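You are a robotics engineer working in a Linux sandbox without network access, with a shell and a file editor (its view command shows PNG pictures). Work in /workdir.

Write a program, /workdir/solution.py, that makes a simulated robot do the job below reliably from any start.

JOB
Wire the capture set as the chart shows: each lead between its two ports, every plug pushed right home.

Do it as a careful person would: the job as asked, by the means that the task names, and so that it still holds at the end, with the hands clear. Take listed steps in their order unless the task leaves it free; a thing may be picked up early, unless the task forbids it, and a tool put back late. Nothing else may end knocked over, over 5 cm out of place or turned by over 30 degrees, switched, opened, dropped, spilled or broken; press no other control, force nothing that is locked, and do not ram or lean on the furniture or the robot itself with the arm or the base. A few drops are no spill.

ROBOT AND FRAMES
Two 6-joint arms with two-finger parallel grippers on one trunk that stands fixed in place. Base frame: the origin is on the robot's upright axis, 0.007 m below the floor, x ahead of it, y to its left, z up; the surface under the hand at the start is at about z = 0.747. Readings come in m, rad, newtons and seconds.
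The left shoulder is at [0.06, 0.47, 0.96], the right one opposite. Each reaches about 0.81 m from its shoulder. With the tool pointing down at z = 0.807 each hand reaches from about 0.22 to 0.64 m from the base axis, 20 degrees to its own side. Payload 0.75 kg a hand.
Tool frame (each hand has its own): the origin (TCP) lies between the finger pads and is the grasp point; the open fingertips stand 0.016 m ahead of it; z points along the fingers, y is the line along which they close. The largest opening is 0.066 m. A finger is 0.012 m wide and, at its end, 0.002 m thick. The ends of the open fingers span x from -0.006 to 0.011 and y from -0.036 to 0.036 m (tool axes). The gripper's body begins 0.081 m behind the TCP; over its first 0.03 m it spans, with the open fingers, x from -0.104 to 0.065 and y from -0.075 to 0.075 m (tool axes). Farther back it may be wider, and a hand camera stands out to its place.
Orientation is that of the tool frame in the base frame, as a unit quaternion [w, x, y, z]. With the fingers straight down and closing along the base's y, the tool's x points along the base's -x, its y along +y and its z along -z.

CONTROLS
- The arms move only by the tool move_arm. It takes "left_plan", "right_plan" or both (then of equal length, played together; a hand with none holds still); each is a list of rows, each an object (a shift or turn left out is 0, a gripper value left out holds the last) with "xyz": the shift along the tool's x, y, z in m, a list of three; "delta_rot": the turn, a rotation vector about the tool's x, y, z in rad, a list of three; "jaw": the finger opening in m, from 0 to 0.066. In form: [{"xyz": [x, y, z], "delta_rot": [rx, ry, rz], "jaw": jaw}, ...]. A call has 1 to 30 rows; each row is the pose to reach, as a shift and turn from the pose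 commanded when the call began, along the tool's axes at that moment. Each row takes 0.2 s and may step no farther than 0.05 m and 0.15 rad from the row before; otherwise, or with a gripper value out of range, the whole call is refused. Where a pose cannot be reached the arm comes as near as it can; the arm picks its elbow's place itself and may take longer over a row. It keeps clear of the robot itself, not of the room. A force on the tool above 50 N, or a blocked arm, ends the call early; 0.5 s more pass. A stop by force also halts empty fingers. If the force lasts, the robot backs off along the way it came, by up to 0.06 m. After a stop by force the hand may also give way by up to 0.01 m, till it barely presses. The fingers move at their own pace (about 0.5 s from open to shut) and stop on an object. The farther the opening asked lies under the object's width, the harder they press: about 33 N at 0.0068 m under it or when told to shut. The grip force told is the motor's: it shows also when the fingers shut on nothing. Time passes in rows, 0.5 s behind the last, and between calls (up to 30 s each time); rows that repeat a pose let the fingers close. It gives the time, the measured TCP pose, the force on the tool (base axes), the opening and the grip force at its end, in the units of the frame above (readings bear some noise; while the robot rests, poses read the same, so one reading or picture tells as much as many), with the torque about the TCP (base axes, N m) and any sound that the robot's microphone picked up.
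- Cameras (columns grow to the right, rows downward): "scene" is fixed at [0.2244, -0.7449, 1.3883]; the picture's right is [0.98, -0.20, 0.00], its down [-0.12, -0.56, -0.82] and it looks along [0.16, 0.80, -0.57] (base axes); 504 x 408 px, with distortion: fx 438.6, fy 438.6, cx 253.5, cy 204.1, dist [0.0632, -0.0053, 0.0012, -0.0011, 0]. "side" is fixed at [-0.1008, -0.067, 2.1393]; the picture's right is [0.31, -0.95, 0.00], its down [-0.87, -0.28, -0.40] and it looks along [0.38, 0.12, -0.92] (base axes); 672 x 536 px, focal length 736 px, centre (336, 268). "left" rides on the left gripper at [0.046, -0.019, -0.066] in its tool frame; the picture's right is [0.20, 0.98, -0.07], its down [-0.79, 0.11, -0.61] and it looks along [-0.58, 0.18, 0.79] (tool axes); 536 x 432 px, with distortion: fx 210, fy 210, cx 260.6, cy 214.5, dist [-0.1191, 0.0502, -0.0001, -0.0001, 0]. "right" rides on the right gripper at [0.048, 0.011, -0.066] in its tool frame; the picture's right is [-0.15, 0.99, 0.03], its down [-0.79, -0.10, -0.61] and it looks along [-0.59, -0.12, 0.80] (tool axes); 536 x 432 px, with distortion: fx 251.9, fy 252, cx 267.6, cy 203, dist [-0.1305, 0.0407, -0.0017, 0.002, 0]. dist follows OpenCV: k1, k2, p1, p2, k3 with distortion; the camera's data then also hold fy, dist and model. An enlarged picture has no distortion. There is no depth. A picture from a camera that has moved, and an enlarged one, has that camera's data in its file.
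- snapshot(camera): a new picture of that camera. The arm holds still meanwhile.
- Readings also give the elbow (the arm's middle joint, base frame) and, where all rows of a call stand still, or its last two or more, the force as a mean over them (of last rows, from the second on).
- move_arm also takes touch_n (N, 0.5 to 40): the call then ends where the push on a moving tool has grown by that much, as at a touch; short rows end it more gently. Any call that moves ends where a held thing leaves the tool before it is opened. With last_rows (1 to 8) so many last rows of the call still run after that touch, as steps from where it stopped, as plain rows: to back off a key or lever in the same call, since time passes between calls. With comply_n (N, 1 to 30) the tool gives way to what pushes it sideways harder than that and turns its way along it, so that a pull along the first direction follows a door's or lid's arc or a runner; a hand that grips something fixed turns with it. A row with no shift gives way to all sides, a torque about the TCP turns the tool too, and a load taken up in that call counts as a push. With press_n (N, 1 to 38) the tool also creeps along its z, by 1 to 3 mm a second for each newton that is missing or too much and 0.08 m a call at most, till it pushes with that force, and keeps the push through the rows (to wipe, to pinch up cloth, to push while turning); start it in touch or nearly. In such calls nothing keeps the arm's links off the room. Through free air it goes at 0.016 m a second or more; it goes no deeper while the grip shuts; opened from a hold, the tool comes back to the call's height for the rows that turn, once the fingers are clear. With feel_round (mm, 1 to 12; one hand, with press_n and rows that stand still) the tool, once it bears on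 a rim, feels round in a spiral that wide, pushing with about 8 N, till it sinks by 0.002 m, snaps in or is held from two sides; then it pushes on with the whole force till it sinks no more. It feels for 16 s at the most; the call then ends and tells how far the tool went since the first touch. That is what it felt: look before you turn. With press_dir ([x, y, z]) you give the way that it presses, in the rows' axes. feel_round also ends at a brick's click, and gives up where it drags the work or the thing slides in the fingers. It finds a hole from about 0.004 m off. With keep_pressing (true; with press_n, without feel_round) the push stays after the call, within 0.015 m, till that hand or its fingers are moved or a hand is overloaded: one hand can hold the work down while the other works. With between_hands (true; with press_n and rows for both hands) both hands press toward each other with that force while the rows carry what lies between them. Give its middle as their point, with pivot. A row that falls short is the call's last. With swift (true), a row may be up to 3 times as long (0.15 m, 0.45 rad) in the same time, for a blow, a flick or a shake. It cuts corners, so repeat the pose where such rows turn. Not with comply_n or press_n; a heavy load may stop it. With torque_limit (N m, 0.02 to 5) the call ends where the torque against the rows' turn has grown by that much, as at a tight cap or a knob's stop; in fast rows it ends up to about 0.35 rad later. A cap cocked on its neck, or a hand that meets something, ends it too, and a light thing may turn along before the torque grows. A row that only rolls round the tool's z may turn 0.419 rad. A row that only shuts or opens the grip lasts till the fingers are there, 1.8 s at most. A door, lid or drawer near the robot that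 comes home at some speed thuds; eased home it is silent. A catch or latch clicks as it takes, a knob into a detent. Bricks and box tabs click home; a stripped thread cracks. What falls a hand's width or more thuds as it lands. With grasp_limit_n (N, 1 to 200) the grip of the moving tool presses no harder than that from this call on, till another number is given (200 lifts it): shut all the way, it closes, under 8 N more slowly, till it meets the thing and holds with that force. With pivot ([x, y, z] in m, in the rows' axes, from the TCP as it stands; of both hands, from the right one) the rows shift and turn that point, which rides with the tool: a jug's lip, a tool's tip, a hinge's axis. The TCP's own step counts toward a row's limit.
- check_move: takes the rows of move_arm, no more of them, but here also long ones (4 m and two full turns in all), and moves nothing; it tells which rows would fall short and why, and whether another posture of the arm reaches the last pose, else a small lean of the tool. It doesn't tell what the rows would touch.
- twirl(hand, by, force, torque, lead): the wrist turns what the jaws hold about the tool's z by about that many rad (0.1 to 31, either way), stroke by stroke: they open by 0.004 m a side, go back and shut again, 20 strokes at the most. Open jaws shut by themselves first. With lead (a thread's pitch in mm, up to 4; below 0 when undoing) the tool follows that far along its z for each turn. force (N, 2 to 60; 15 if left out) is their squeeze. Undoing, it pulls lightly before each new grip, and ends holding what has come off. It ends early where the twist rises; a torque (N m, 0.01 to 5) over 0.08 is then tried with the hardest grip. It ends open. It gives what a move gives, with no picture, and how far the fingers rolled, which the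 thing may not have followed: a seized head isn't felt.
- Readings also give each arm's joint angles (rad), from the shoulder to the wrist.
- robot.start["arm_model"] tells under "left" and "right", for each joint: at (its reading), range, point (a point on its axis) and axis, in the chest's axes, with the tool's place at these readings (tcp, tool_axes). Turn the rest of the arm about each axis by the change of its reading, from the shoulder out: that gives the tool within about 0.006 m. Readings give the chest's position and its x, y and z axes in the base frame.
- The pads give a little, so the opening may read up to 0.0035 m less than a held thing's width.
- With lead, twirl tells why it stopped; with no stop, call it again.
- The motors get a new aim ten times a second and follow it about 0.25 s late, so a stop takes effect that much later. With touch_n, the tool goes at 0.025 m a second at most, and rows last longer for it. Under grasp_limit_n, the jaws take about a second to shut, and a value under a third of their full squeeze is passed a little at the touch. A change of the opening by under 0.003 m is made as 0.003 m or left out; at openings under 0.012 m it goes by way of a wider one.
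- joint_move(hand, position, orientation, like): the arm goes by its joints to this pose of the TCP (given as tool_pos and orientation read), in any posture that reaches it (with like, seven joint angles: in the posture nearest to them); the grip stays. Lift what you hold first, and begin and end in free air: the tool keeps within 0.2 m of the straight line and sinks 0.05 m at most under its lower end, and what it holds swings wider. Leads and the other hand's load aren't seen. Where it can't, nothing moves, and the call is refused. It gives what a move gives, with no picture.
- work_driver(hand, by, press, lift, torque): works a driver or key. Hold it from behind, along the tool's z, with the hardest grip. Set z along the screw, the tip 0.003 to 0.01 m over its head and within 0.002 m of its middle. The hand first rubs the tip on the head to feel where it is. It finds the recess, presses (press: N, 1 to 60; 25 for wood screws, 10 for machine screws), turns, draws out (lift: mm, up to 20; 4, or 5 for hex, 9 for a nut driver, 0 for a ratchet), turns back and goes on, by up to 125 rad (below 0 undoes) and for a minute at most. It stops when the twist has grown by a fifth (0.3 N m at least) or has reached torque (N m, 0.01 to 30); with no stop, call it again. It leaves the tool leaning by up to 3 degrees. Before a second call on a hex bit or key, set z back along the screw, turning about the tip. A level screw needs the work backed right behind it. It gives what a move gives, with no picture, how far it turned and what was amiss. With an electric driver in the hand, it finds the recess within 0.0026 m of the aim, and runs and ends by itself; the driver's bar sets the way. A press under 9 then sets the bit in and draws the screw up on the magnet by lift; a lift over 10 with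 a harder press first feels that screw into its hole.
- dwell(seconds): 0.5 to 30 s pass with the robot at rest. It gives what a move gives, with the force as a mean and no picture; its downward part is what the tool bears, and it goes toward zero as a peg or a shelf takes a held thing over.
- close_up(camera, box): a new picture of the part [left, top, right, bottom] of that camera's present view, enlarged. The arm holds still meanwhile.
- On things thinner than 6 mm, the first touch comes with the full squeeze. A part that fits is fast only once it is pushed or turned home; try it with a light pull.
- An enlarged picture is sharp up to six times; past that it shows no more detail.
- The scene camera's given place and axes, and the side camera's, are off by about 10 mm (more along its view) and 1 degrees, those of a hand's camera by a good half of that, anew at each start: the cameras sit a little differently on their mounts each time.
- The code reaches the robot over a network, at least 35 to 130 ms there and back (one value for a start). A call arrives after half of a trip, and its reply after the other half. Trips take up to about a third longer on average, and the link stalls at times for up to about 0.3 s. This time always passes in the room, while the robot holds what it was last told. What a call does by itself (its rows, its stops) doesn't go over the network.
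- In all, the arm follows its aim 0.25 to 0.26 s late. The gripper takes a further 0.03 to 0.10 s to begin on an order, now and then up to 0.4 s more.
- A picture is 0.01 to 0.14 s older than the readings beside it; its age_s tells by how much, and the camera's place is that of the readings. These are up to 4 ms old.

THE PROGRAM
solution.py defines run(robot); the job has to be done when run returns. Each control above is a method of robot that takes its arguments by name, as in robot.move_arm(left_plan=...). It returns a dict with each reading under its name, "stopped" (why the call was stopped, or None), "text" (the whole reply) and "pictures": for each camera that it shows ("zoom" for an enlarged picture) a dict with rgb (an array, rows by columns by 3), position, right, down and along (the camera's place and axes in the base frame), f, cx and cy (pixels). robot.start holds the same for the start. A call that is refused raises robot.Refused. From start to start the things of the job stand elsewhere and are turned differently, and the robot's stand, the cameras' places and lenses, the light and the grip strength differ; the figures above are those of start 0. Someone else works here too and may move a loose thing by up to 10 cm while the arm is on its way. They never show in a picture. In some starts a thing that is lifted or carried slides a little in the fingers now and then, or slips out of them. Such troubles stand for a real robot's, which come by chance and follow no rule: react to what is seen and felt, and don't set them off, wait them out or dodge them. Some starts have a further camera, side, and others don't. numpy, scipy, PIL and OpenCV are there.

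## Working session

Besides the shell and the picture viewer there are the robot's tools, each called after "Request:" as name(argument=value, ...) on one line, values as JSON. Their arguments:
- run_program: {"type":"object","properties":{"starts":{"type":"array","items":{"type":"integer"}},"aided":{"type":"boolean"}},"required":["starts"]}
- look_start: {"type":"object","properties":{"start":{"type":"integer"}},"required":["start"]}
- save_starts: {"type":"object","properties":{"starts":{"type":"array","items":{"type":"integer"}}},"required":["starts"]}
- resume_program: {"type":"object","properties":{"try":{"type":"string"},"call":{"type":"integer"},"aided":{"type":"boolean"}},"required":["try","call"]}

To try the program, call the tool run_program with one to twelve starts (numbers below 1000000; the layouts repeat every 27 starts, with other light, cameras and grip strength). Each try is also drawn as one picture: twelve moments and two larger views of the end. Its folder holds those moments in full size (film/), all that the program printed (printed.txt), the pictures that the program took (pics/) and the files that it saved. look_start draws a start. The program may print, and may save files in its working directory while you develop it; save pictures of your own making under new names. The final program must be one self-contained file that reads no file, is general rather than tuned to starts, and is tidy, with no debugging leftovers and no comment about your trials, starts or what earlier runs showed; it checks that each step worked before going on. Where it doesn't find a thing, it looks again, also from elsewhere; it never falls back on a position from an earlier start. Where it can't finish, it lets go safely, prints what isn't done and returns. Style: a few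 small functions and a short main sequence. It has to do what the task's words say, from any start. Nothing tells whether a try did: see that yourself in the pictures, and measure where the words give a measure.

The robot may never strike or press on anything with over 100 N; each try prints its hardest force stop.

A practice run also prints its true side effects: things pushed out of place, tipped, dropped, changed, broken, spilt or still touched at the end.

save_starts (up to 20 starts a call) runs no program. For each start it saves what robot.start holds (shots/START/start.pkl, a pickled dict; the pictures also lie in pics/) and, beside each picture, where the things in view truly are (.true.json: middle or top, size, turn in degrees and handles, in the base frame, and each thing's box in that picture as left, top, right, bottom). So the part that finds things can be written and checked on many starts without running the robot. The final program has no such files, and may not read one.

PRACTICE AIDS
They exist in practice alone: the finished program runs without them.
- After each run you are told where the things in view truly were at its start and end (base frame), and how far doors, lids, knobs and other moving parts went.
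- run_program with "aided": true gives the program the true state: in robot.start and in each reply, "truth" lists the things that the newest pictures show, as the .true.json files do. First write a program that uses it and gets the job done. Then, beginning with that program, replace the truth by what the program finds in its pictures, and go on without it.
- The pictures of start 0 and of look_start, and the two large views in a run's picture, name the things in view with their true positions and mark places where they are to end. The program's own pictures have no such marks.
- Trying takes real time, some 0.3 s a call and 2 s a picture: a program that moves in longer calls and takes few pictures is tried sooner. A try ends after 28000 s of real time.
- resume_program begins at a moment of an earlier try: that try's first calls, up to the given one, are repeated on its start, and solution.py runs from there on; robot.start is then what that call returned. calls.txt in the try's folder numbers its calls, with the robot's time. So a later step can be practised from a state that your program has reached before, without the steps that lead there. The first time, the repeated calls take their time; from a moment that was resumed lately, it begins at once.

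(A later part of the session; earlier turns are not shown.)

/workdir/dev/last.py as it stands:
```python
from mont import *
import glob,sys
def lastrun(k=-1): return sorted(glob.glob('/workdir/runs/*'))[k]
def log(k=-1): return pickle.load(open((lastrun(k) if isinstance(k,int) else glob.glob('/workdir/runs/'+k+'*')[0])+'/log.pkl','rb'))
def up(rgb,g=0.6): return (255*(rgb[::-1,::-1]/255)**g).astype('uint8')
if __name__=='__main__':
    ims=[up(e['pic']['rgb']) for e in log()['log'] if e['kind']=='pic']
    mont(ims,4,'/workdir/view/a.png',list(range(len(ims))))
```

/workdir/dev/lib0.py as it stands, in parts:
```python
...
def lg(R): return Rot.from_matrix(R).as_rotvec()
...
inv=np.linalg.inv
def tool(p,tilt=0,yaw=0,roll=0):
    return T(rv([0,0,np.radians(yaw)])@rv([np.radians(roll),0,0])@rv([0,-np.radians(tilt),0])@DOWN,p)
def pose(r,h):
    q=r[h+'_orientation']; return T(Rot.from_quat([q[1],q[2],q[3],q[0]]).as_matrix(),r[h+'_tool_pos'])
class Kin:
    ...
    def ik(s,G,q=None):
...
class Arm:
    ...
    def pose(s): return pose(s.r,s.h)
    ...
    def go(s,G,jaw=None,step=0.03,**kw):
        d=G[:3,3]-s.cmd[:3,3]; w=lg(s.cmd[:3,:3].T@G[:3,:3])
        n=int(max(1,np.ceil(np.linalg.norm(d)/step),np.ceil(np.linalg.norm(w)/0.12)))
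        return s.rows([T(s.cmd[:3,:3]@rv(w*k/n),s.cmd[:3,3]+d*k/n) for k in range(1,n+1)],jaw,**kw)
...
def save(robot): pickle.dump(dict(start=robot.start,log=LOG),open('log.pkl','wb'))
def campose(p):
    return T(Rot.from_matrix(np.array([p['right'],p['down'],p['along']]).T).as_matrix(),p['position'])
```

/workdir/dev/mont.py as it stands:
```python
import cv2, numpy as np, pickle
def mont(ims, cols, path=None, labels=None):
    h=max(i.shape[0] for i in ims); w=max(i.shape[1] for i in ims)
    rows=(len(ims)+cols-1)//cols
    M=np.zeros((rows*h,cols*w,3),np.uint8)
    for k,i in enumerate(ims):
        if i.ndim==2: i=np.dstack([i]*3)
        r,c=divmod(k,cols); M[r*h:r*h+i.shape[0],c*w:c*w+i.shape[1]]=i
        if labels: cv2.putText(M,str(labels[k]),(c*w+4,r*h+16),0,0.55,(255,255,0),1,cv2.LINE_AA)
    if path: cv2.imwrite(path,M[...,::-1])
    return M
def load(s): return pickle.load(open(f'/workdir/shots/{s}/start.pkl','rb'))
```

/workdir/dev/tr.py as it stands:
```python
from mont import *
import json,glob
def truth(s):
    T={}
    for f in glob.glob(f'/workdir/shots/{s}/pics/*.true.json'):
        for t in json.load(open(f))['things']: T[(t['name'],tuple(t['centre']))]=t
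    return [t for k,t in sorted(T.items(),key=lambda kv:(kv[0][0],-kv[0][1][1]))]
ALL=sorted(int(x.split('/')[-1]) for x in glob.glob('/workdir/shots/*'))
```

View /workdir/view/a.png

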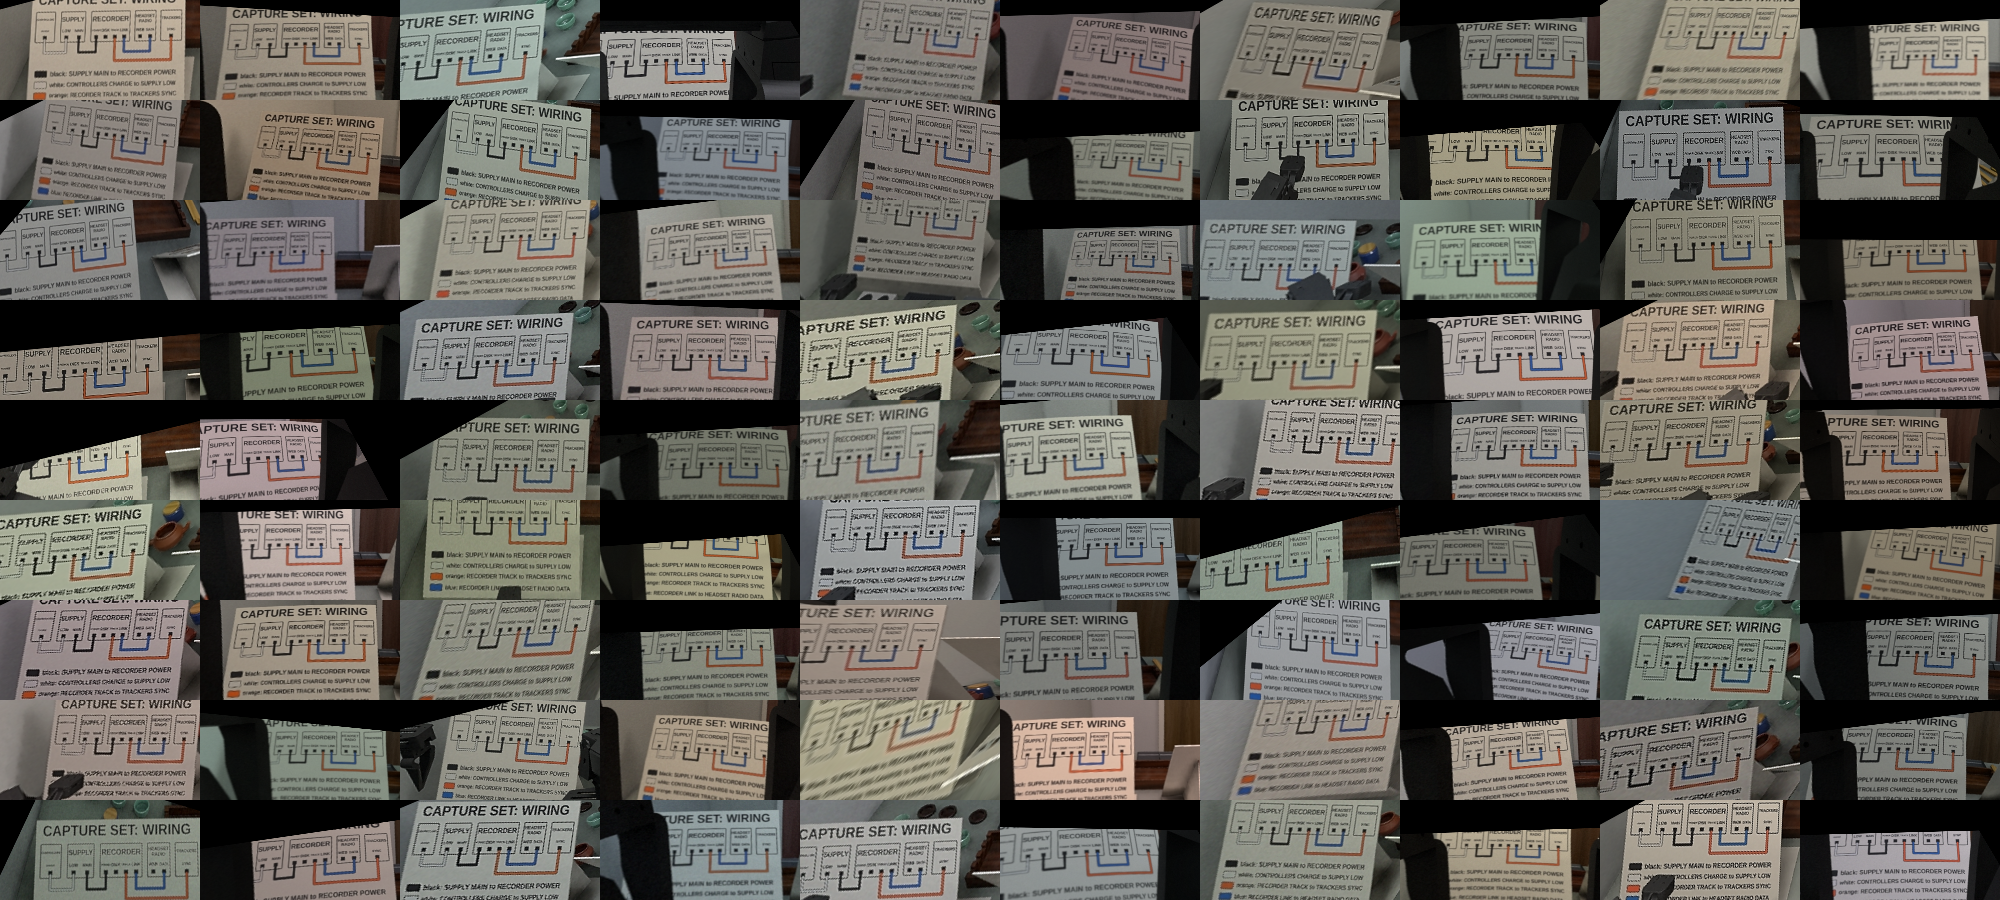

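```bash
cd /workdir/dev; python3 -c "
from lib0 import *
from mont import *
k=Kin(load(0),'left')
def ok(p,t,yaw):
    q=k.ik(tool(p,0,yaw)); q=k.ik(tool(p,t/2,yaw),q); q=k.ik(tool(p,t,yaw),q)
    return q is not None and q[4]>0.2 and abs(q[3])<1.9
for z,yaw in ((0.752,0),(0.752,30),(0.752,-30),(0.775,0)):
  print('z',z,'yaw',yaw)
  for y in (0.5,0.42,0.3,0.2,0.1,0.05,0,-0.05):
    o=''
    for x in ((0.30,0.34,0.38,0.42,0.46,0.50) if z<0.76 else (0.47,0.49,0.51,0.53,0.55,0.57)):
        T_=[t for t in range(0,51,5) if ok([x,y,z],t,yaw)]
        o+=' %.2f:%6s'%(x,'%d-%d'%(T_[0],T_[-1]) if T_ else '-')
    print('%5.2f'%y,o)
"
cd ..; cat > solution.py <<'E'
import sys; sys.path.insert(0,'/workdir/dev')
from lib0 import *
def run(robot):
    L,R=Arm(robot,'left'),Arm(robot,'right')
    R.go(tool([0.3,-0.4,1.0]))
    def chk(G):
        D=inv(L.cmd)@G
        r=robot.check_move(left_plan=[dict(xyz=D[:3,3].tolist(),delta_rot=lg(D[:3,:3]).tolist())]); return r
    first=True
    for y in (0.42,0.15):
      L.go(tool([0.40,y,0.85]))
      for yaw in (0,60,-60,110,-110):
        for t in (0,15,30):
            o=''
            for x in (0.26,0.28,0.30,0.32,0.34,0.36,0.38):
                r=chk(tool([x,y,0.745],t,yaw))
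                if first: print({k:v for k,v in r.items() if k not in('truth',)}); first=False
                c='B' if 'body' in r['text'] else 'x' if 'short' in r['text'] else '.'
                o+=c
                if c=='.': okr=r; break
            print(y,yaw,t,o)
    print({k:v for k,v in okr.items() if k not in('truth',)})
    G=tool([0.42,0.2,0.85],20); q=Rot.from_matrix(G[:3,:3]).as_quat()
    for i in range(2):
        r=robot.joint_move(hand='left',position=G[:3,3].tolist(),orientation=[q[3],*q[:3]]); print(r['text'][:200],r['text'][-400:])
    save(robot)
E
```

```text
z 0.752 yaw 0
 0.50  0.30:   0-5 0.34:   0-5 0.38:  0-10 0.42:  0-15 0.46:  0-15 0.50:  0-20
 0.42  0.30:   0-5 0.34:   0-5 0.38:  0-10 0.42:  0-15 0.46:  0-15 0.50:  0-20
 0.30  0.30:  0-25 0.34:  0-25 0.38:  0-30 0.42:  0-30 0.46:  0-35 0.50:  0-35
 0.20  0.30:  0-50 0.34:  0-50 0.38:  0-50 0.42:  0-50 0.46:  0-45 0.50:  0-50
 0.10  0.30:  0-50 0.34:  0-50 0.38:  0-50 0.42:  0-50 0.46:  0-50 0.50:  0-50
 0.05  0.30:  0-50 0.34:  0-50 0.38:  0-50 0.42:  0-50 0.46:  0-50 0.50:  5-50
 0.00  0.30:  0-50 0.34:  0-50 0.38:  0-50 0.42:  0-50 0.46: 10-50 0.50: 25-50
-0.05  0.30:  0-50 0.34:  0-50 0.38: 10-50 0.42: 25-50 0.46:     - 0.50:     -
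z 0.752 yaw 30
 0.50  0.30:   0-5 0.34:  0-10 0.38:  0-25 0.42:  0-25 0.46:  0-30 0.50:  0-35
 0.42  0.30:  0-30 0.34:  0-30 0.38:  0-35 0.42:  0-40 0.46:  0-45 0.50:  0-45
 0.30  0.30:  0-50 0.34:  0-50 0.38:  0-50 0.42:  0-50 0.46:  0-50 0.50:  0-50
 0.20  0.30:  0-50 0.34:  0-50 0.38:  0-50 0.42:  0-50 0.46:  0-50 0.50:  0-50
 0.10  0.30:  0-50 0.34:  0-50 0.38:  0-50 0.42:  0-50 0.46:  0-50 0.50:  0-50
 0.05  0.30:  0-50 0.34:  0-50 0.38:  0-50 0.42:  0-50 0.46:  0-50 0.50: 20-35
 0.00  0.30:  0-50 0.34:  0-50 0.38:  0-45 0.42:  0-30 0.46:     - 0.50:     -
-0.05  0.30:  0-25 0.34:  0-15 0.38:     - 0.42:     - 0.46:     - 0.50:     -
z 0.752 yaw -30
 0.50  0.30:  0-20 0.34:  0-25 0.38:  0-30 0.42:  0-35 0.46:  0-40 0.50:  0-45
 0.42  0.30:   0-5 0.34:  0-10 0.38:  0-10 0.42:  0-25 0.46:  0-30 0.50:  0-35
 0.30  0.30:  0-10 0.34:  0-10 0.38:  0-15 0.42:  0-15 0.46:  0-20 0.50:  0-25
 0.20  0.30:  0-15 0.34:  0-15 0.38:  0-20 0.42:  0-20 0.46:  0-25 0.50:  0-25
 0.10  0.30:  0-35 0.34:  0-35 0.38:  0-35 0.42:  0-35 0.46:  0-30 0.50:  0-35
 0.05  0.30:  0-45 0.34:  0-40 0.38:  0-40 0.42:  0-40 0.46:  0-45 0.50:  5-45
 0.00  0.30:  0-50 0.34:  0-50 0.38:  0-50 0.42:  0-50 0.46: 10-50 0.50: 15-50
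-0.05  0.30:  0-50 0.34:  0-50 0.38:  5-50 0.42: 15-50 0.46: 25-50 0.50: 30-50
z 0.775 yaw 0
 0.50  0.47:  0-20 0.49:  0-20 0.51:  0-20 0.53:  0-25 0.55:  0-25 0.57:  0-25
 0.42  0.47:  0-20 0.49:  0-20 0.51:  0-25 0.53:  0-25 0.55:  0-25 0.57:  0-30
 0.30  0.47:  0-35 0.49:  0-35 0.51:  0-40 0.53:  0-40 0.55:  0-40 0.57:  0-40
 0.20  0.47:  0-50 0.49:  0-50 0.51:  0-50 0.53:  0-50 0.55:  0-50 0.57:  0-50
 0.10  0.47:  0-50 0.49:  0-50 0.51:  0-50 0.53:  0-50 0.55: 10-50 0.57: 15-50
 0.05  0.47:  0-50 0.49:  5-50 0.51: 10-50 0.53: 15-50 0.55: 20-50 0.57: 30-50
 0.00  0.47: 15-50 0.49: 20-50 0.51: 25-50 0.53: 35-50 0.55: 45-50 0.57:     -
-0.05  0.47: 45-50 0.49:     - 0.51:     - 0.53:     - 0.55:     - 0.57:     -
```

Request:
run_program(starts=[0], aided=true)

```text
start 0: the program ran to its end; ended at 14 s after 54 calls; force stops 0; side effects: none; picture: runs/008_start0/film.png
truly, at the start (base frame, m): black lead middle [0.34, 0.405, 0.749]; black plug middle [0.444, 0.443, 0.753], turned -99.0 degrees; black plug middle [0.426, 0.335, 0.753], turned -99.0 degrees; white lead middle [0.298, 0.177, 0.748]; white plug middle [0.396, 0.231, 0.751], turned -92.0 degrees; white plug middle [0.391, 0.112, 0.752], turned -94.0 degrees; orange lead middle [0.301, 0.094, 0.749]; orange plug middle [0.422, 0.194, 0.752], turned -93.0 degrees; orange plug middle [0.398, -0.024, 0.751], turned -96.0 degrees; blue lead middle [0.355, -0.248, 0.749]; blue plug middle [0.464, -0.209, 0.753], turned -101.0 degrees; blue plug middle [0.44, -0.327, 0.753], turned -101.0 degrees; wiring chart middle [0.737, 0.354, 0.915], turned -89.0 degrees
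truly, at the end (base frame, m): black lead middle [0.34, 0.405, 0.749]; black plug middle [0.444, 0.443, 0.753], turned -99.0 degrees; black plug middle [0.426, 0.335, 0.753], turned -99.0 degrees; white lead middle [0.298, 0.177, 0.748]; white plug middle [0.396, 0.231, 0.751], turned -92.0 degrees; white plug middle [0.391, 0.112, 0.752], turned -94.0 degrees; orange lead middle [0.301, 0.094, 0.749]; orange plug middle [0.422, 0.194, 0.752], turned -93.0 degrees; orange plug middle [0.398, -0.024, 0.751], turned -96.0 degrees; blue lead middle [0.355, -0.248, 0.749]; blue plug middle [0.464, -0.209, 0.753], turned -101.0 degrees; blue plug middle [0.44, -0.327, 0.753], turned -101.0 degrees; wiring chart middle [0.737, 0.354, 0.915], turned -89.0 degrees
{'stopped': None, 'text': 'every row is in reach', 'every row is in reach': '', 'pictures': {}}
0.42 0 0 .
0.42 0 15 xxxxx.
0.42 0 30 xxxxxxx
0.42 60 0 .
0.42 60 15 .
0.42 60 30 B.
0.42 -60 0 .
0.42 -60 15 .
0.42 -60 30 B.
0.42 110 0 .
0.42 110 15 .
0.42 110 30 .
0.42 -110 0 .
0.42 -110 15 .
0.42 -110 30 .
0.15 0 0 .
0.15 0 15 .
0.15 0 30 B.
0.15 60 0 .
0.15 60 15 .
0.15 60 30 B.
0.15 -60 0 .
0.15 -60 15 .
0.15 -60 30 Bxxx.
0.15 110 0 .
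0.15 110 15 .
0.15 110 30 .
0.15 -110 0 .
0.15 -110 15 .
0.15 -110 30 .
{'stopped': None, 'text': 'every row is in reach', 'every row is in reach': '', 'pictures': {}}
clock: 12.7
left_tool_pos: [0.4158, 0.2013, 0.8332]
left_orientation: [0.158, 0.002, 0.987, 0.014]
left_force: [5.8, -6.6, -2.6]
left_moment: [0.11, 0.11, 0.07]
left_width: 0.066
left_gripper_force: 0 right_tool_pos: [0.2993, -0.3988, 0.9971]
right_orientation: [-0.004, 0.001, 1.0, 0.005]
right_force: [5.1, 1.8, 1.8]
right_moment: [-0.06, 0.17, 0.02]
right_width: 0.066
right_gripper_force: 0.1
right_joint angles: [0.279, -0.333, 0.0, 2.126, 0.012, 1.354, 0.276]
right_elbow: [0.02, -0.481, 1.2628]
chest position: [0.0, -0.0, 0.9599]
chest axes: [[1.0, 0.0, 0.0], [0.0, 1.0, 0.0], [0.0, 0.0, 1.0]]
clock: 13.5
left_tool_pos: [0.4158, 0.2016, 0.833]
left_orientation: [0.159, 0.003, 0.987, 0.014]
left_force: [4.7, -5.2, -1.9]
left_moment: [0.14, 0.1, 0.09]
left_width: 0.066
left_gripper_force: 0.1 
right_tool_pos: [0.2993, -0.3988, 0.9971]
right_orientation: [-0.004, 0.001, 1.0, 0.005]
right_force: [5.5, 0.9, 1.0]
right_moment: [-0.1, 0.16, 0.04]
right_width: 0.066
right_gripper_force: 0.0
right_joint angles: [0.279, -0.333, 0.0, 2.126, 0.012, 1.354, 0.276]
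right_elbow: [0.02, -0.481, 1.2628]
chest position: [0.0, -0.0, 0.9599]
chest axes: [[1.0, 0.0, 0.0], [0.0, 1.0, 0.0], [0.0, 0.0, 1.0]]
```

```bash
cd /workdir/dev; cat > an6.py <<'E'
from lib0 import *
from last import *
out=[];S=[]
for s in (0,8,26):
    D=log(f'004_start{s}')
    for h in ('left','right'):
        E=[e for e in D['log'] if e['kind']=='pic' and e['cam']==h]
        im=np.mean([(e['pic']['rgb']/255.)**0.5 for e in E],0); im=(im*400).clip(0,255).astype('uint8'); p=E[0]['pic']
        M=inv(pose(D['start'],h))@campose(D['start']['pictures'][h]); S.append((im.copy(),M,p['f'],p['cx'],p['cy']))
        for y in (-0.033,0.033):
            for x in (-0.003,0.003):
                Y=inv(M)@[x,y,0.016,1]; cv2.circle(im,tuple(np.round(Y[:2]/Y[2]*p['f']+[p['cx'],p['cy']]).astype(int)),1,(255,0,0),-1)
        out.append(im)
pickle.dump(S,open('fing.pkl','wb'))
mont(out,3,'../view/a.png')
E
python3 an6.py
```

```text
(no output)
```

View /workdir/view/a.png

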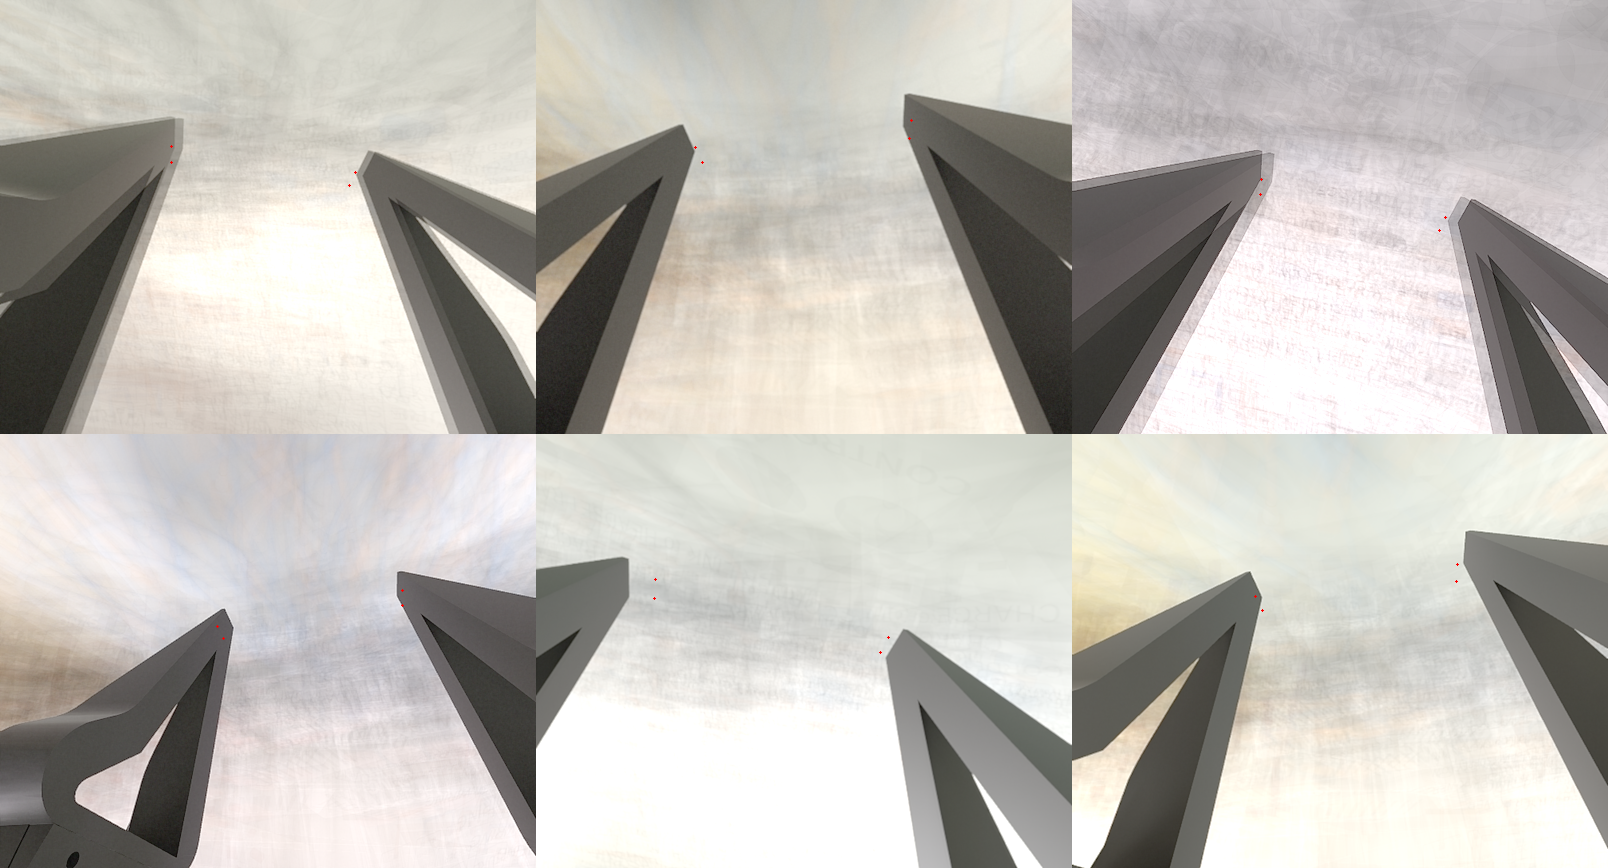

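```bash
cd /workdir/dev; mkdir -p parts; cat > parts/10_geom.py <<'E'
# ---------------------------------------------------------------- geometry

UP = np.array([0.0, 0.0, 1.0])
inv = np.linalg.inv
norm = np.linalg.norm


def unit(v):
    return v / (norm(v, axis=-1, keepdims=True) + 1e-12)


def frame(shift=(0, 0, 0), turn=(0, 0, 0)):
    """The 4 x 4 pose with this origin and this rotation vector."""
    pose = np.eye(4)
    pose[:3, :3] = cv2.Rodrigues(np.asarray(turn, float))[0]
    pose[:3, 3] = shift
    return pose


def turn_of(pose):
    return Rotation.from_matrix(pose[:3, :3]).as_rotvec()


def heading(pose):
    return np.arctan2(pose[1, 0], pose[0, 0])


def moved(pose, shift):
    return frame(shift) @ pose


def place(pose, points):
    return np.asarray(points, float) @ pose[:3, :3].T + pose[:3, 3]


def leaning(tilt):
    """The tool in a level frame: fingers down, their tips swung ahead by tilt degrees."""
    return frame(turn=(0, np.pi - np.radians(tilt), 0))


def tool_at(point, tilt=0, yaw=0, roll=0):
    return frame(point, UP * np.radians(yaw)) @ frame(turn=(np.radians(roll), 0, 0)) @ leaning(tilt)


def pieces(corners, length):
    """A polyline cut into short segments, as an array n x 2 x 3."""
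    out = []
    for a, b in zip(np.array(corners[:-1], float), np.array(corners[1:], float)):
        stops = np.linspace(a, b, max(2, round(norm(b - a) / length) + 1))
        out.append(np.stack([stops[:-1], stops[1:]], 1))
    return np.concatenate(out)


def grid(*axes):
    return np.stack(np.meshgrid(*axes, indexing="ij"), -1)


def solve(residuals, spread, start=None, rounds=4):
    """Robust Gauss-Newton: residuals come in sigmas, spread is the prior sigma of each unknown."""
    spread = np.asarray(spread, float)
    x = np.zeros(len(spread)) if start is None else start / spread
    for k in range(rounds):
        r = residuals(x * spread)
        slopes = np.array([residuals((x + d) * spread) - r for d in np.eye(len(x)) * 1e-4]).T * 1e4
        step = np.zeros(len(x))
        for tolerance in (20, 6, 2, 2) if k == 0 else (2, 2):
            weighed = slopes.T / (1 + ((r + slopes @ step) / tolerance) ** 2)
            step = -np.linalg.solve(weighed @ slopes + np.eye(len(x)), weighed @ r + x)
        x = x + step
    return x * spread


# ---------------------------------------------------------------- pictures

def lookup(image, pixels, outside=np.nan):
    """The image's values at pixel places, for an array of places of any shape."""
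    flat = pixels.reshape(-1, 2).astype(np.float32)
    padded = np.resize(flat, (len(flat) // 1024 + 1, 1024, 2))
    values = cv2.remap(image, padded, None, cv2.INTER_LINEAR, borderValue=(outside,) * 4)
    return values.reshape(-1, *image.shape[2:])[:len(flat)].reshape(pixels.shape[:-1] + image.shape[2:])


def blur(image, sigma):
    return cv2.GaussianBlur(image, (0, 0), sigma)


def camera_pose(picture):
    axes = np.array([picture["right"], picture["down"], picture["along"]]).T
    return frame(picture["position"], turn_of(axes))


class View:
    """An undistorted picture with the pose of its camera."""

    def __init__(self, picture):
        self.rgb = picture["rgb"].astype(np.float32)
        self.grey = self.rgb.mean(2)
        self.pose = camera_pose(picture)
        self.focal = picture["f"]
        self.centre = np.array([picture["cx"], picture["cy"]])

    def pixels(self, points, pose=None):
        local = place(inv(self.pose if pose is None else pose), points)
        return local[..., :2] / np.maximum(local[..., 2:], 1e-4) * self.focal + self.centre


def edge_normals(ends):
    along = unit(ends[..., 1, :] - ends[..., 0, :])
    return np.stack([along[..., 1], -along[..., 0]], -1)


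def edge_steps(image, ends, gap=1.0):
    """The change of the image across segments (pixel ends): its value on their left less that on their right."""
    middle, normal = ends.mean(-2), edge_normals(ends) * gap
    return np.nan_to_num(lookup(image, middle + normal) - lookup(image, middle - normal))


def fit_edges(image, outline, spread, start, reaches):
    """Pull the segments outline(x), bright on their left, onto the image's edges; gives x and who found one."""
    x, image = start, blur(image, 0.7)
    for reach in reaches:
        ends = outline(x)
        normal = edge_normals(ends)
        offsets = np.arange(-reach, reach + 0.01, 0.125)
        steps = edge_steps(image, ends + offsets[:, None, None, None] * normal[:, None])
        steps = ndimage.gaussian_filter1d(steps, 4, axis=0)
        best = (steps * np.exp(-0.5 * (offsets / (2 * reach)) ** 2)[:, None]).argmax(0)
        seen = (steps.max(0) > 1.5) & (np.abs(offsets[best]) < reach - 0.1)
        found = ends.mean(1) + offsets[best, None] * normal

        def misses(x):
            return ((outline(x).mean(1) - found) * normal).sum(1) * seen / 0.3

        x = solve(misses, spread, x, 2)
    return x, seen & (np.abs(misses(x)) < 3)


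E
cat > an7.py <<'E'
import numpy as np, cv2
from scipy import ndimage
from scipy.spatial.transform import Rotation
exec(open('parts/10_geom.py').read())
from tr import *
import lib0
def fingers(g):
    xf,xr,sf,th,ox,oy=g; out=[]
    for s in (1,-1):
        y=0.033
        a=pieces([(xf-sf*0.05,s*y,0.016-0.05),(xf,s*y,0.016)],0.0025)[:19]; b=np.linspace((xf,s*y,0.016),(xr,s*y,0.016),9)[1:-1]; b=np.stack([b[:-1],b[1:]],1)
        c=np.linspace((xr,s*(y+th),0.016),(xr+ox*0.03,s*(y+th+oy*0.03),0.016-0.03),16)[1:]; c=np.stack([c[:-1],c[1:]],1)
        a=np.linspace((xf-sf*0.05,s*y,0.016-0.05),(xf,s*y,0.016),21)[:-1]; a=np.stack([a[:-1],a[1:]],1)
        out.append(np.concatenate([a,b,c])[:,::s])
    return np.concatenate(out)
V=[]
for s in ALL:
    r=load(s)
    for h in ('left','right'):
        p=dict(r['pictures'][h]); K=np.array([[p['f'],0,p['cx']],[0,p['fy'],p['cy']],[0,0,1]]); K2=K.copy(); K2[1,1]=p['f']
        p['rgb']=cv2.undistort(p['rgb'],K,p['dist'],None,K2); v=View(p); v.pose=inv(lib0.pose(r,h))@v.pose; V.append(v)
g=np.array([0.001,0.011,0.25,0.002,0.1,0.45])
X=[]
for v in V:
    S=grid(*[np.arange(-0.012,0.0121,0.001)]*3).reshape(-1,3); F=fingers(g)[::2]
    im=blur(np.log(v.grey+8),1.5); sc=np.tanh(edge_steps(im,v.pixels(F[None]+S[:,None,None]),2)*3).mean(1)
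    X.append(np.r_[S[sc.argmax()],0,0,0])
for it in range(4):
    Gs=[];ok=[]
    for i,v in enumerate(V):
        x,inl=fit_edges(v.grey,lambda x:v.pixels(place(frame(x[:3],x[3:6]),fingers(g+x[6:]))),[.005]*3+[.01]*3+[1e-6,.002,.1,.001,.1,.1],np.r_[X[i],np.zeros(6)],(12,6,3) if it<2 else (4,2))
        X[i]=x[:6]; Gs.append(x[6:]); ok.append(inl.mean())
    ok=np.array(ok); g+=np.median(np.array(Gs)[ok>0.7],0); m=np.mean(np.array(X)[ok>0.7],0); g[:2]+=m[0]
    for x in X: x[0]-=m[0]
    print(np.round(g,4),np.round(np.std(np.array(Gs)[ok>0.7],0),4),(ok>0.7).sum(),np.round(m,4),np.round(np.std(np.array(X)[ok>0.7],0),4))
ims=[]
for v,x in list(zip(V,X))[:6]:
    x,inl=fit_edges(v.grey,lambda x:v.pixels(place(frame(x[:3],x[3:6]),fingers(g))),[.005]*3+[.01]*3,x,(4,2)); print(inl.mean())
    im=(255*(v.rgb/255)**.5).astype('uint8')
    for p,o in zip(v.pixels(place(frame(x[:3],x[3:6]),fingers(g))).mean(1),inl): cv2.circle(im,tuple(np.round(p).astype(int)),1,(0,255,0) if o else (255,0,0),-1)
    ims.append(im)
mont(ims,3,'../view/a.png')
E
time python3 an7.py
```

```text
[-0.0023  0.0078  0.1682  0.0013  0.2556  0.2612] [0.     0.0005 0.022  0.0006 0.0312 0.0816] 90 [-0.0033  0.0001  0.0019  0.0024 -0.0015  0.0031] [0.0046 0.0034 0.0057 0.0355 0.0014 0.0165]
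[-0.0023  0.0078  0.1647  0.0011  0.2739  0.2327] [0.     0.0002 0.0186 0.0007 0.0252 0.0501] 89 [-0.      0.0002  0.0019  0.0019  0.0006  0.0034] [0.0047 0.0033 0.0057 0.0364 0.0014 0.0148]
[-0.0023  0.0079  0.1645  0.001   0.2738  0.2307] [0.     0.0002 0.0187 0.0005 0.0207 0.0388] 89 [0.     0.0002 0.002  0.0019 0.0009 0.0037] [0.0047 0.0033 0.0057 0.0363 0.0013 0.015 ]
[-0.0023  0.0079  0.1644  0.0009  0.2745  0.2326] [0.     0.0002 0.0187 0.0005 0.0206 0.0427] 89 [0.     0.0002 0.002  0.002  0.0008 0.0038] [0.0047 0.0034 0.0057 0.0362 0.0013 0.0153]
1.0
0.9230769230769231
0.8717948717948718
0.8974358974358975
1.0
0.8076923076923077
real	0m18.591s
user	0m18.091s
sys	0m1.144s
```

View /workdir/view/a.png

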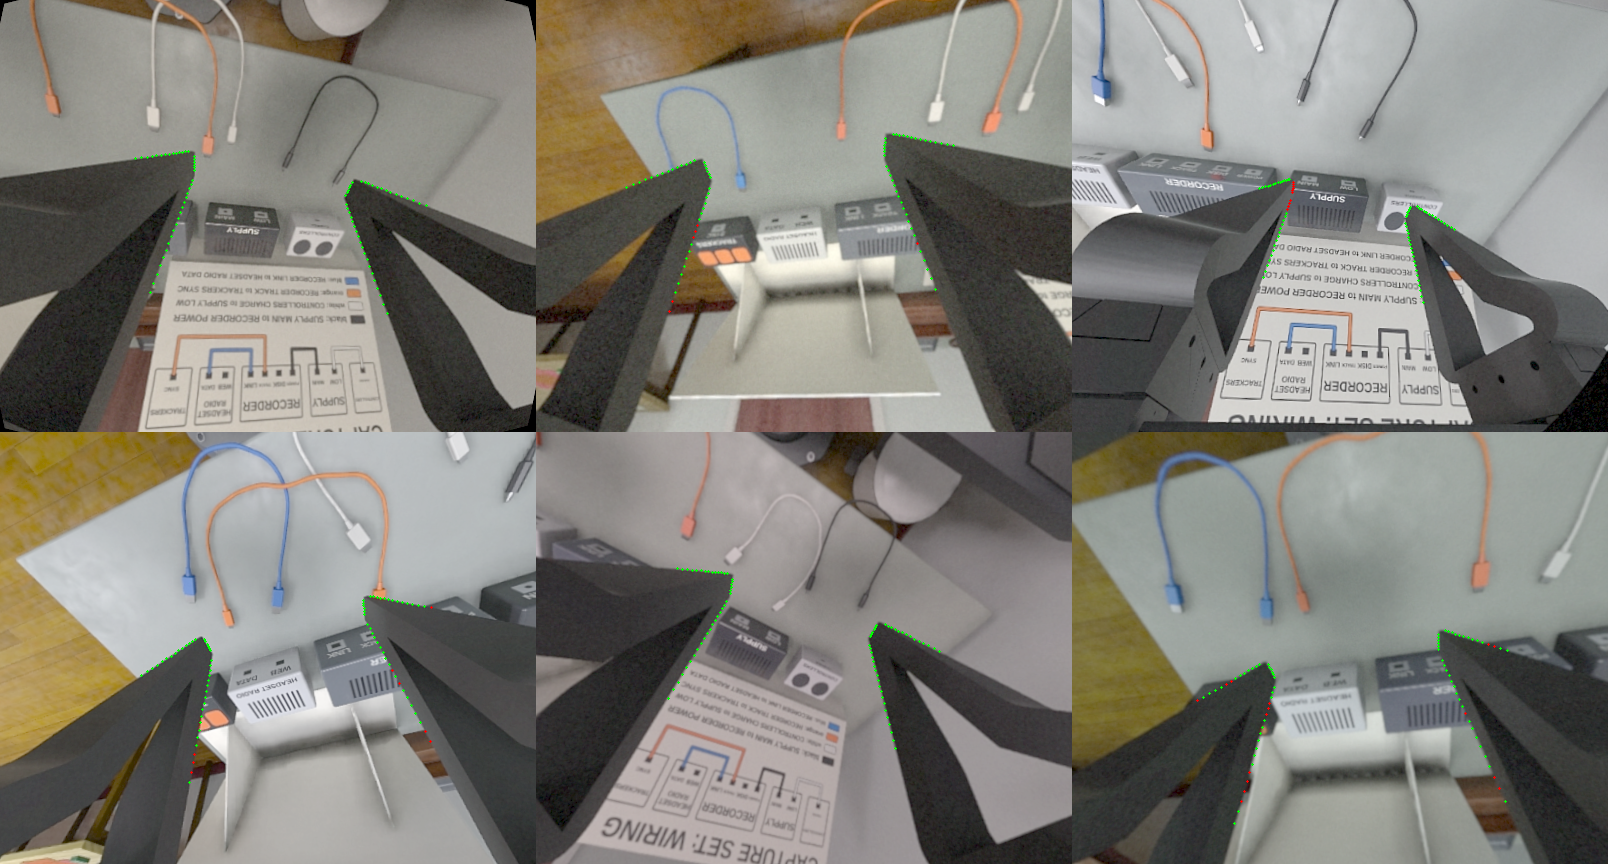

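```bash
cd /workdir/dev; sed -i '/^ims=\[\]/,$d' an7.py; cat >> an7.py <<'E'
np.set_printoptions(precision=1,suppress=True,linewidth=200)
X=np.array(X); print(X[0::2].mean(0)*1000,X[0::2].std(0)*1000); print(X[1::2].mean(0)*1000,X[1::2].std(0)*1000)
for s in (0,8,26,27,54,81): print(s,X[2*ALL.index(s)]*1000,X[2*ALL.index(s)+1]*1000)
np.set_printoptions(precision=2)
print(np.corrcoef(np.c_[X,np.array(Gs)[:,1:],[v.pose[:3,3] for v in V]].T)[[1,2,3,5]])
for (im,M,f,cx,cy),i in zip(pickle.load(open('fing.pkl','rb')),(0,1,16,17,52,53)):
    v=V[i]; v.grey=((im/400.)**2*255).mean(2).astype('float32'); v.focal=f; v.centre=np.array([cx,cy])
    x,inl=fit_edges(v.grey,lambda x:v.pixels(place(frame(x[:3],x[3:6]),fingers(g+x[6:]))),[.005]*3+[.01]*3+[1e-6,.002,.1,.001,.1,.1],np.r_[X[i],np.zeros(6)],(8,4,2))
    print(i,x*1000,inl.mean())
E
python3 an7.py | tail -n +5
```

```text
[  0.4  -0.7   2.4 -30.8   0.6  -5.4] [ 5.3  3.3  5.8 16.4  1.4 14.6]
[-0.4  1.   1.6 35.2  0.9 13.4] [ 3.9  3.1  5.5 12.5  1.4  8.8]
0 [  5.9  -0.1  -1.8 -55.9   1.9 -12.1] [ 2.7 -1.   2.1 31.4  0.5 10.3]
8 [  9.6   1.9  -3.  -30.7  -1.1  62.7] [-3.2  1.6 10.2 18.9  0.7  3.1]
26 [  4.7  -3.4  -9.1 -13.2   1.   -1.9] [  4.7   2.2   0.4  17.    1.4 -11.5]
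27 [ 7.2 -4.8 -5.7  3.6  2.6 -5.2] [-5.4 -1.3 10.4 50.2  0.2  7.9]
54 [  5.3  -2.5 -10.5 -36.1   1.4   4.4] [ 5.8  2.4  5.6 46.9  1.4 18.4]
81 [  1.1  -5.4   5.2 -37.4   1.2 -17.5] [-1.9  3.9 -3.8 50.   0.4 25.9]
[[ 0.29  1.   -0.08  0.04  0.1   0.07 -0.13  0.15  0.08 -0.05 -0.1   0.08  0.29  0.01]
 [-0.52 -0.08  1.   -0.11 -0.44 -0.1   0.2  -0.46 -0.32  0.21 -0.2   0.07 -0.13 -0.03]
 [-0.15  0.04 -0.11  1.    0.13  0.66  0.03  0.04 -0.12  0.02  0.14 -0.04  0.94 -0.31]
 [-0.01  0.07 -0.1   0.66 -0.05  1.   -0.06  0.09 -0.15 -0.    0.13  0.02  0.66 -0.32]]
0 [  4.01  -0.11   1.07 -38.56   0.65   1.88  -0.     1.25 -40.19  -2.69  -5.4  -27.58] 0.7435897435897436
1 [  2.66  -1.     2.12  30.64   1.09  10.66   0.    -0.22  12.68   0.43 -16.46  -1.09] 1.0
16 [  9.22   1.27  -4.28 -30.87  -2.12  38.98   0.    -0.33  15.8    1.25 -48.95 157.29] 0.7692307692307693
17 [ -3.32   1.64  10.26  20.41   0.93   4.31  -0.     0.1  -15.94   0.07   3.42   9.53] 1.0
52 [  4.64  -3.35  -9.15 -14.91   0.8   -3.95   0.    -0.14   5.56   0.43   6.44  20.95] 0.8461538461538461
53 [  4.66   2.26   0.39  15.78   2.02 -12.1    0.    -0.11  11.58   0.42 -16.47   2.01] 1.0
```

```bash
cd /workdir/dev; sed -i 's/xf,xr,sf,th,ox,oy=g/xf,xr,sf,th,ox,oy,sy=g/; s/a=np.linspace((xf-sf\*0.05,s\*y,/a=np.linspace((xf-sf*0.05,s*(y+sy*0.05),/; s/0.1,0.45\])/0.27,0.25,0.0])/; s/\.001,\.1,\.1\]/.001,.1,.1,.1]/g; s/np.zeros(6)\]/np.zeros(7)]/g; s/^g=np.array(\[0.001,0.011,0.25,0.002/g=np.array([-0.002,0.008,0.17,0.001/; s/range(4):/range(6):/' an7.py; python3 an7.py | tail -n +5
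```

```text
[-0.0021  0.0075  0.3475  0.0026  0.2082  0.4162  0.0934] [0.     0.0002 0.0297 0.0004 0.0131 0.0331 0.015 ] 89 [-0.      0.0001  0.0015  0.0002  0.0005  0.0022] [0.0047 0.0034 0.0057 0.0048 0.0012 0.0095]
[-0.0021  0.0075  0.3507  0.0027  0.2081  0.4192  0.0944] [0.     0.0002 0.0301 0.0004 0.0125 0.0306 0.0144] 89 [0.     0.0001 0.0015 0.0002 0.0005 0.0023] [0.0047 0.0034 0.0057 0.0048 0.0012 0.0096]
[ 0.3  0.   1.9 -1.3  0.2  3.7] [ 5.3  3.5  5.7  5.6  1.2 12. ]
[-0.4  0.2  1.1  1.4  0.7  1.6] [3.9 3.2 5.5 3.9 1.2 8. ]
0 [ 6.1  1.2 -2.8 -3.7  0.4  4.6] [ 2.7 -1.8  1.7 -0.7  0.1 -0.8]
8 [  9.4   2.   -3.1 -25.   -2.9  60.9] [-3.3  1.2 10.2  3.8  1.  -2.5]
26 [ 4.6 -2.9 -9.2  2.2  0.3  4.9] [  4.6   1.9   0.3   3.6   0.1 -16. ]
27 [ 7.1 -4.7 -5.8  7.2  2.  -4.6] [-5.3 -2.3  9.6  5.1 -0.1 -7.5]
54 [  5.3  -1.6 -10.9  -6.5   0.8  14.5] [5.8 1.2 5.  1.4 1.5 3.1]
81 [ 1.3 -4.5  4.7  0.6  0.4 -2.9] [-1.9  2.7 -4.4  3.7  0.5  7.2]
[[ 0.31  1.   -0.05 -0.06  0.05 -0.01  0.23 -0.02 -0.15  0.04 -0.16 -0.02  0.09  0.04  0.1 ]
 [-0.52 -0.05  1.    0.02 -0.38 -0.05 -0.08  0.01 -0.09  0.02  0.01  0.01  0.07 -0.13 -0.02]
 [-0.19 -0.06  0.02  1.    0.26 -0.77 -0.17  0.17  0.21 -0.21  0.11  0.19 -0.12  0.26  0.06]
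 [ 0.1  -0.01 -0.05 -0.77 -0.35  1.    0.2  -0.17 -0.37  0.32 -0.23 -0.22  0.1  -0.07 -0.08]]
0 [   4.64    0.83    0.33    0.55    1.02   11.89   -0.      0.89   17.02   -1.85   45.18 -220.97   10.31] 0.8717948717948718
1 [  2.66  -1.78   1.75   0.38   0.67  -0.07   0.    -0.01  -4.92   0.05  -0.1  -11.79  -3.98] 1.0
16 [   9.04    1.35   -4.53  -24.41   -3.18   37.48    0.     -0.1  -134.34    0.72  -52.69  215.82  -75.8 ] 0.7948717948717948
17 [-3.41  1.2  10.18  3.87  0.97 -2.79 -0.   -0.11  2.12  0.08 -6.64  1.78 -0.87] 1.0
52 [  4.55  -2.86  -9.27   1.76   0.46   4.11   0.    -0.09 -29.63   0.03  13.55 -22.27 -14.12] 0.8076923076923077
53 [  4.56   1.9    0.33   2.84   0.82 -16.28   0.    -0.   -20.72   0.38   3.99 -22.8  -10.88] 1.0
```

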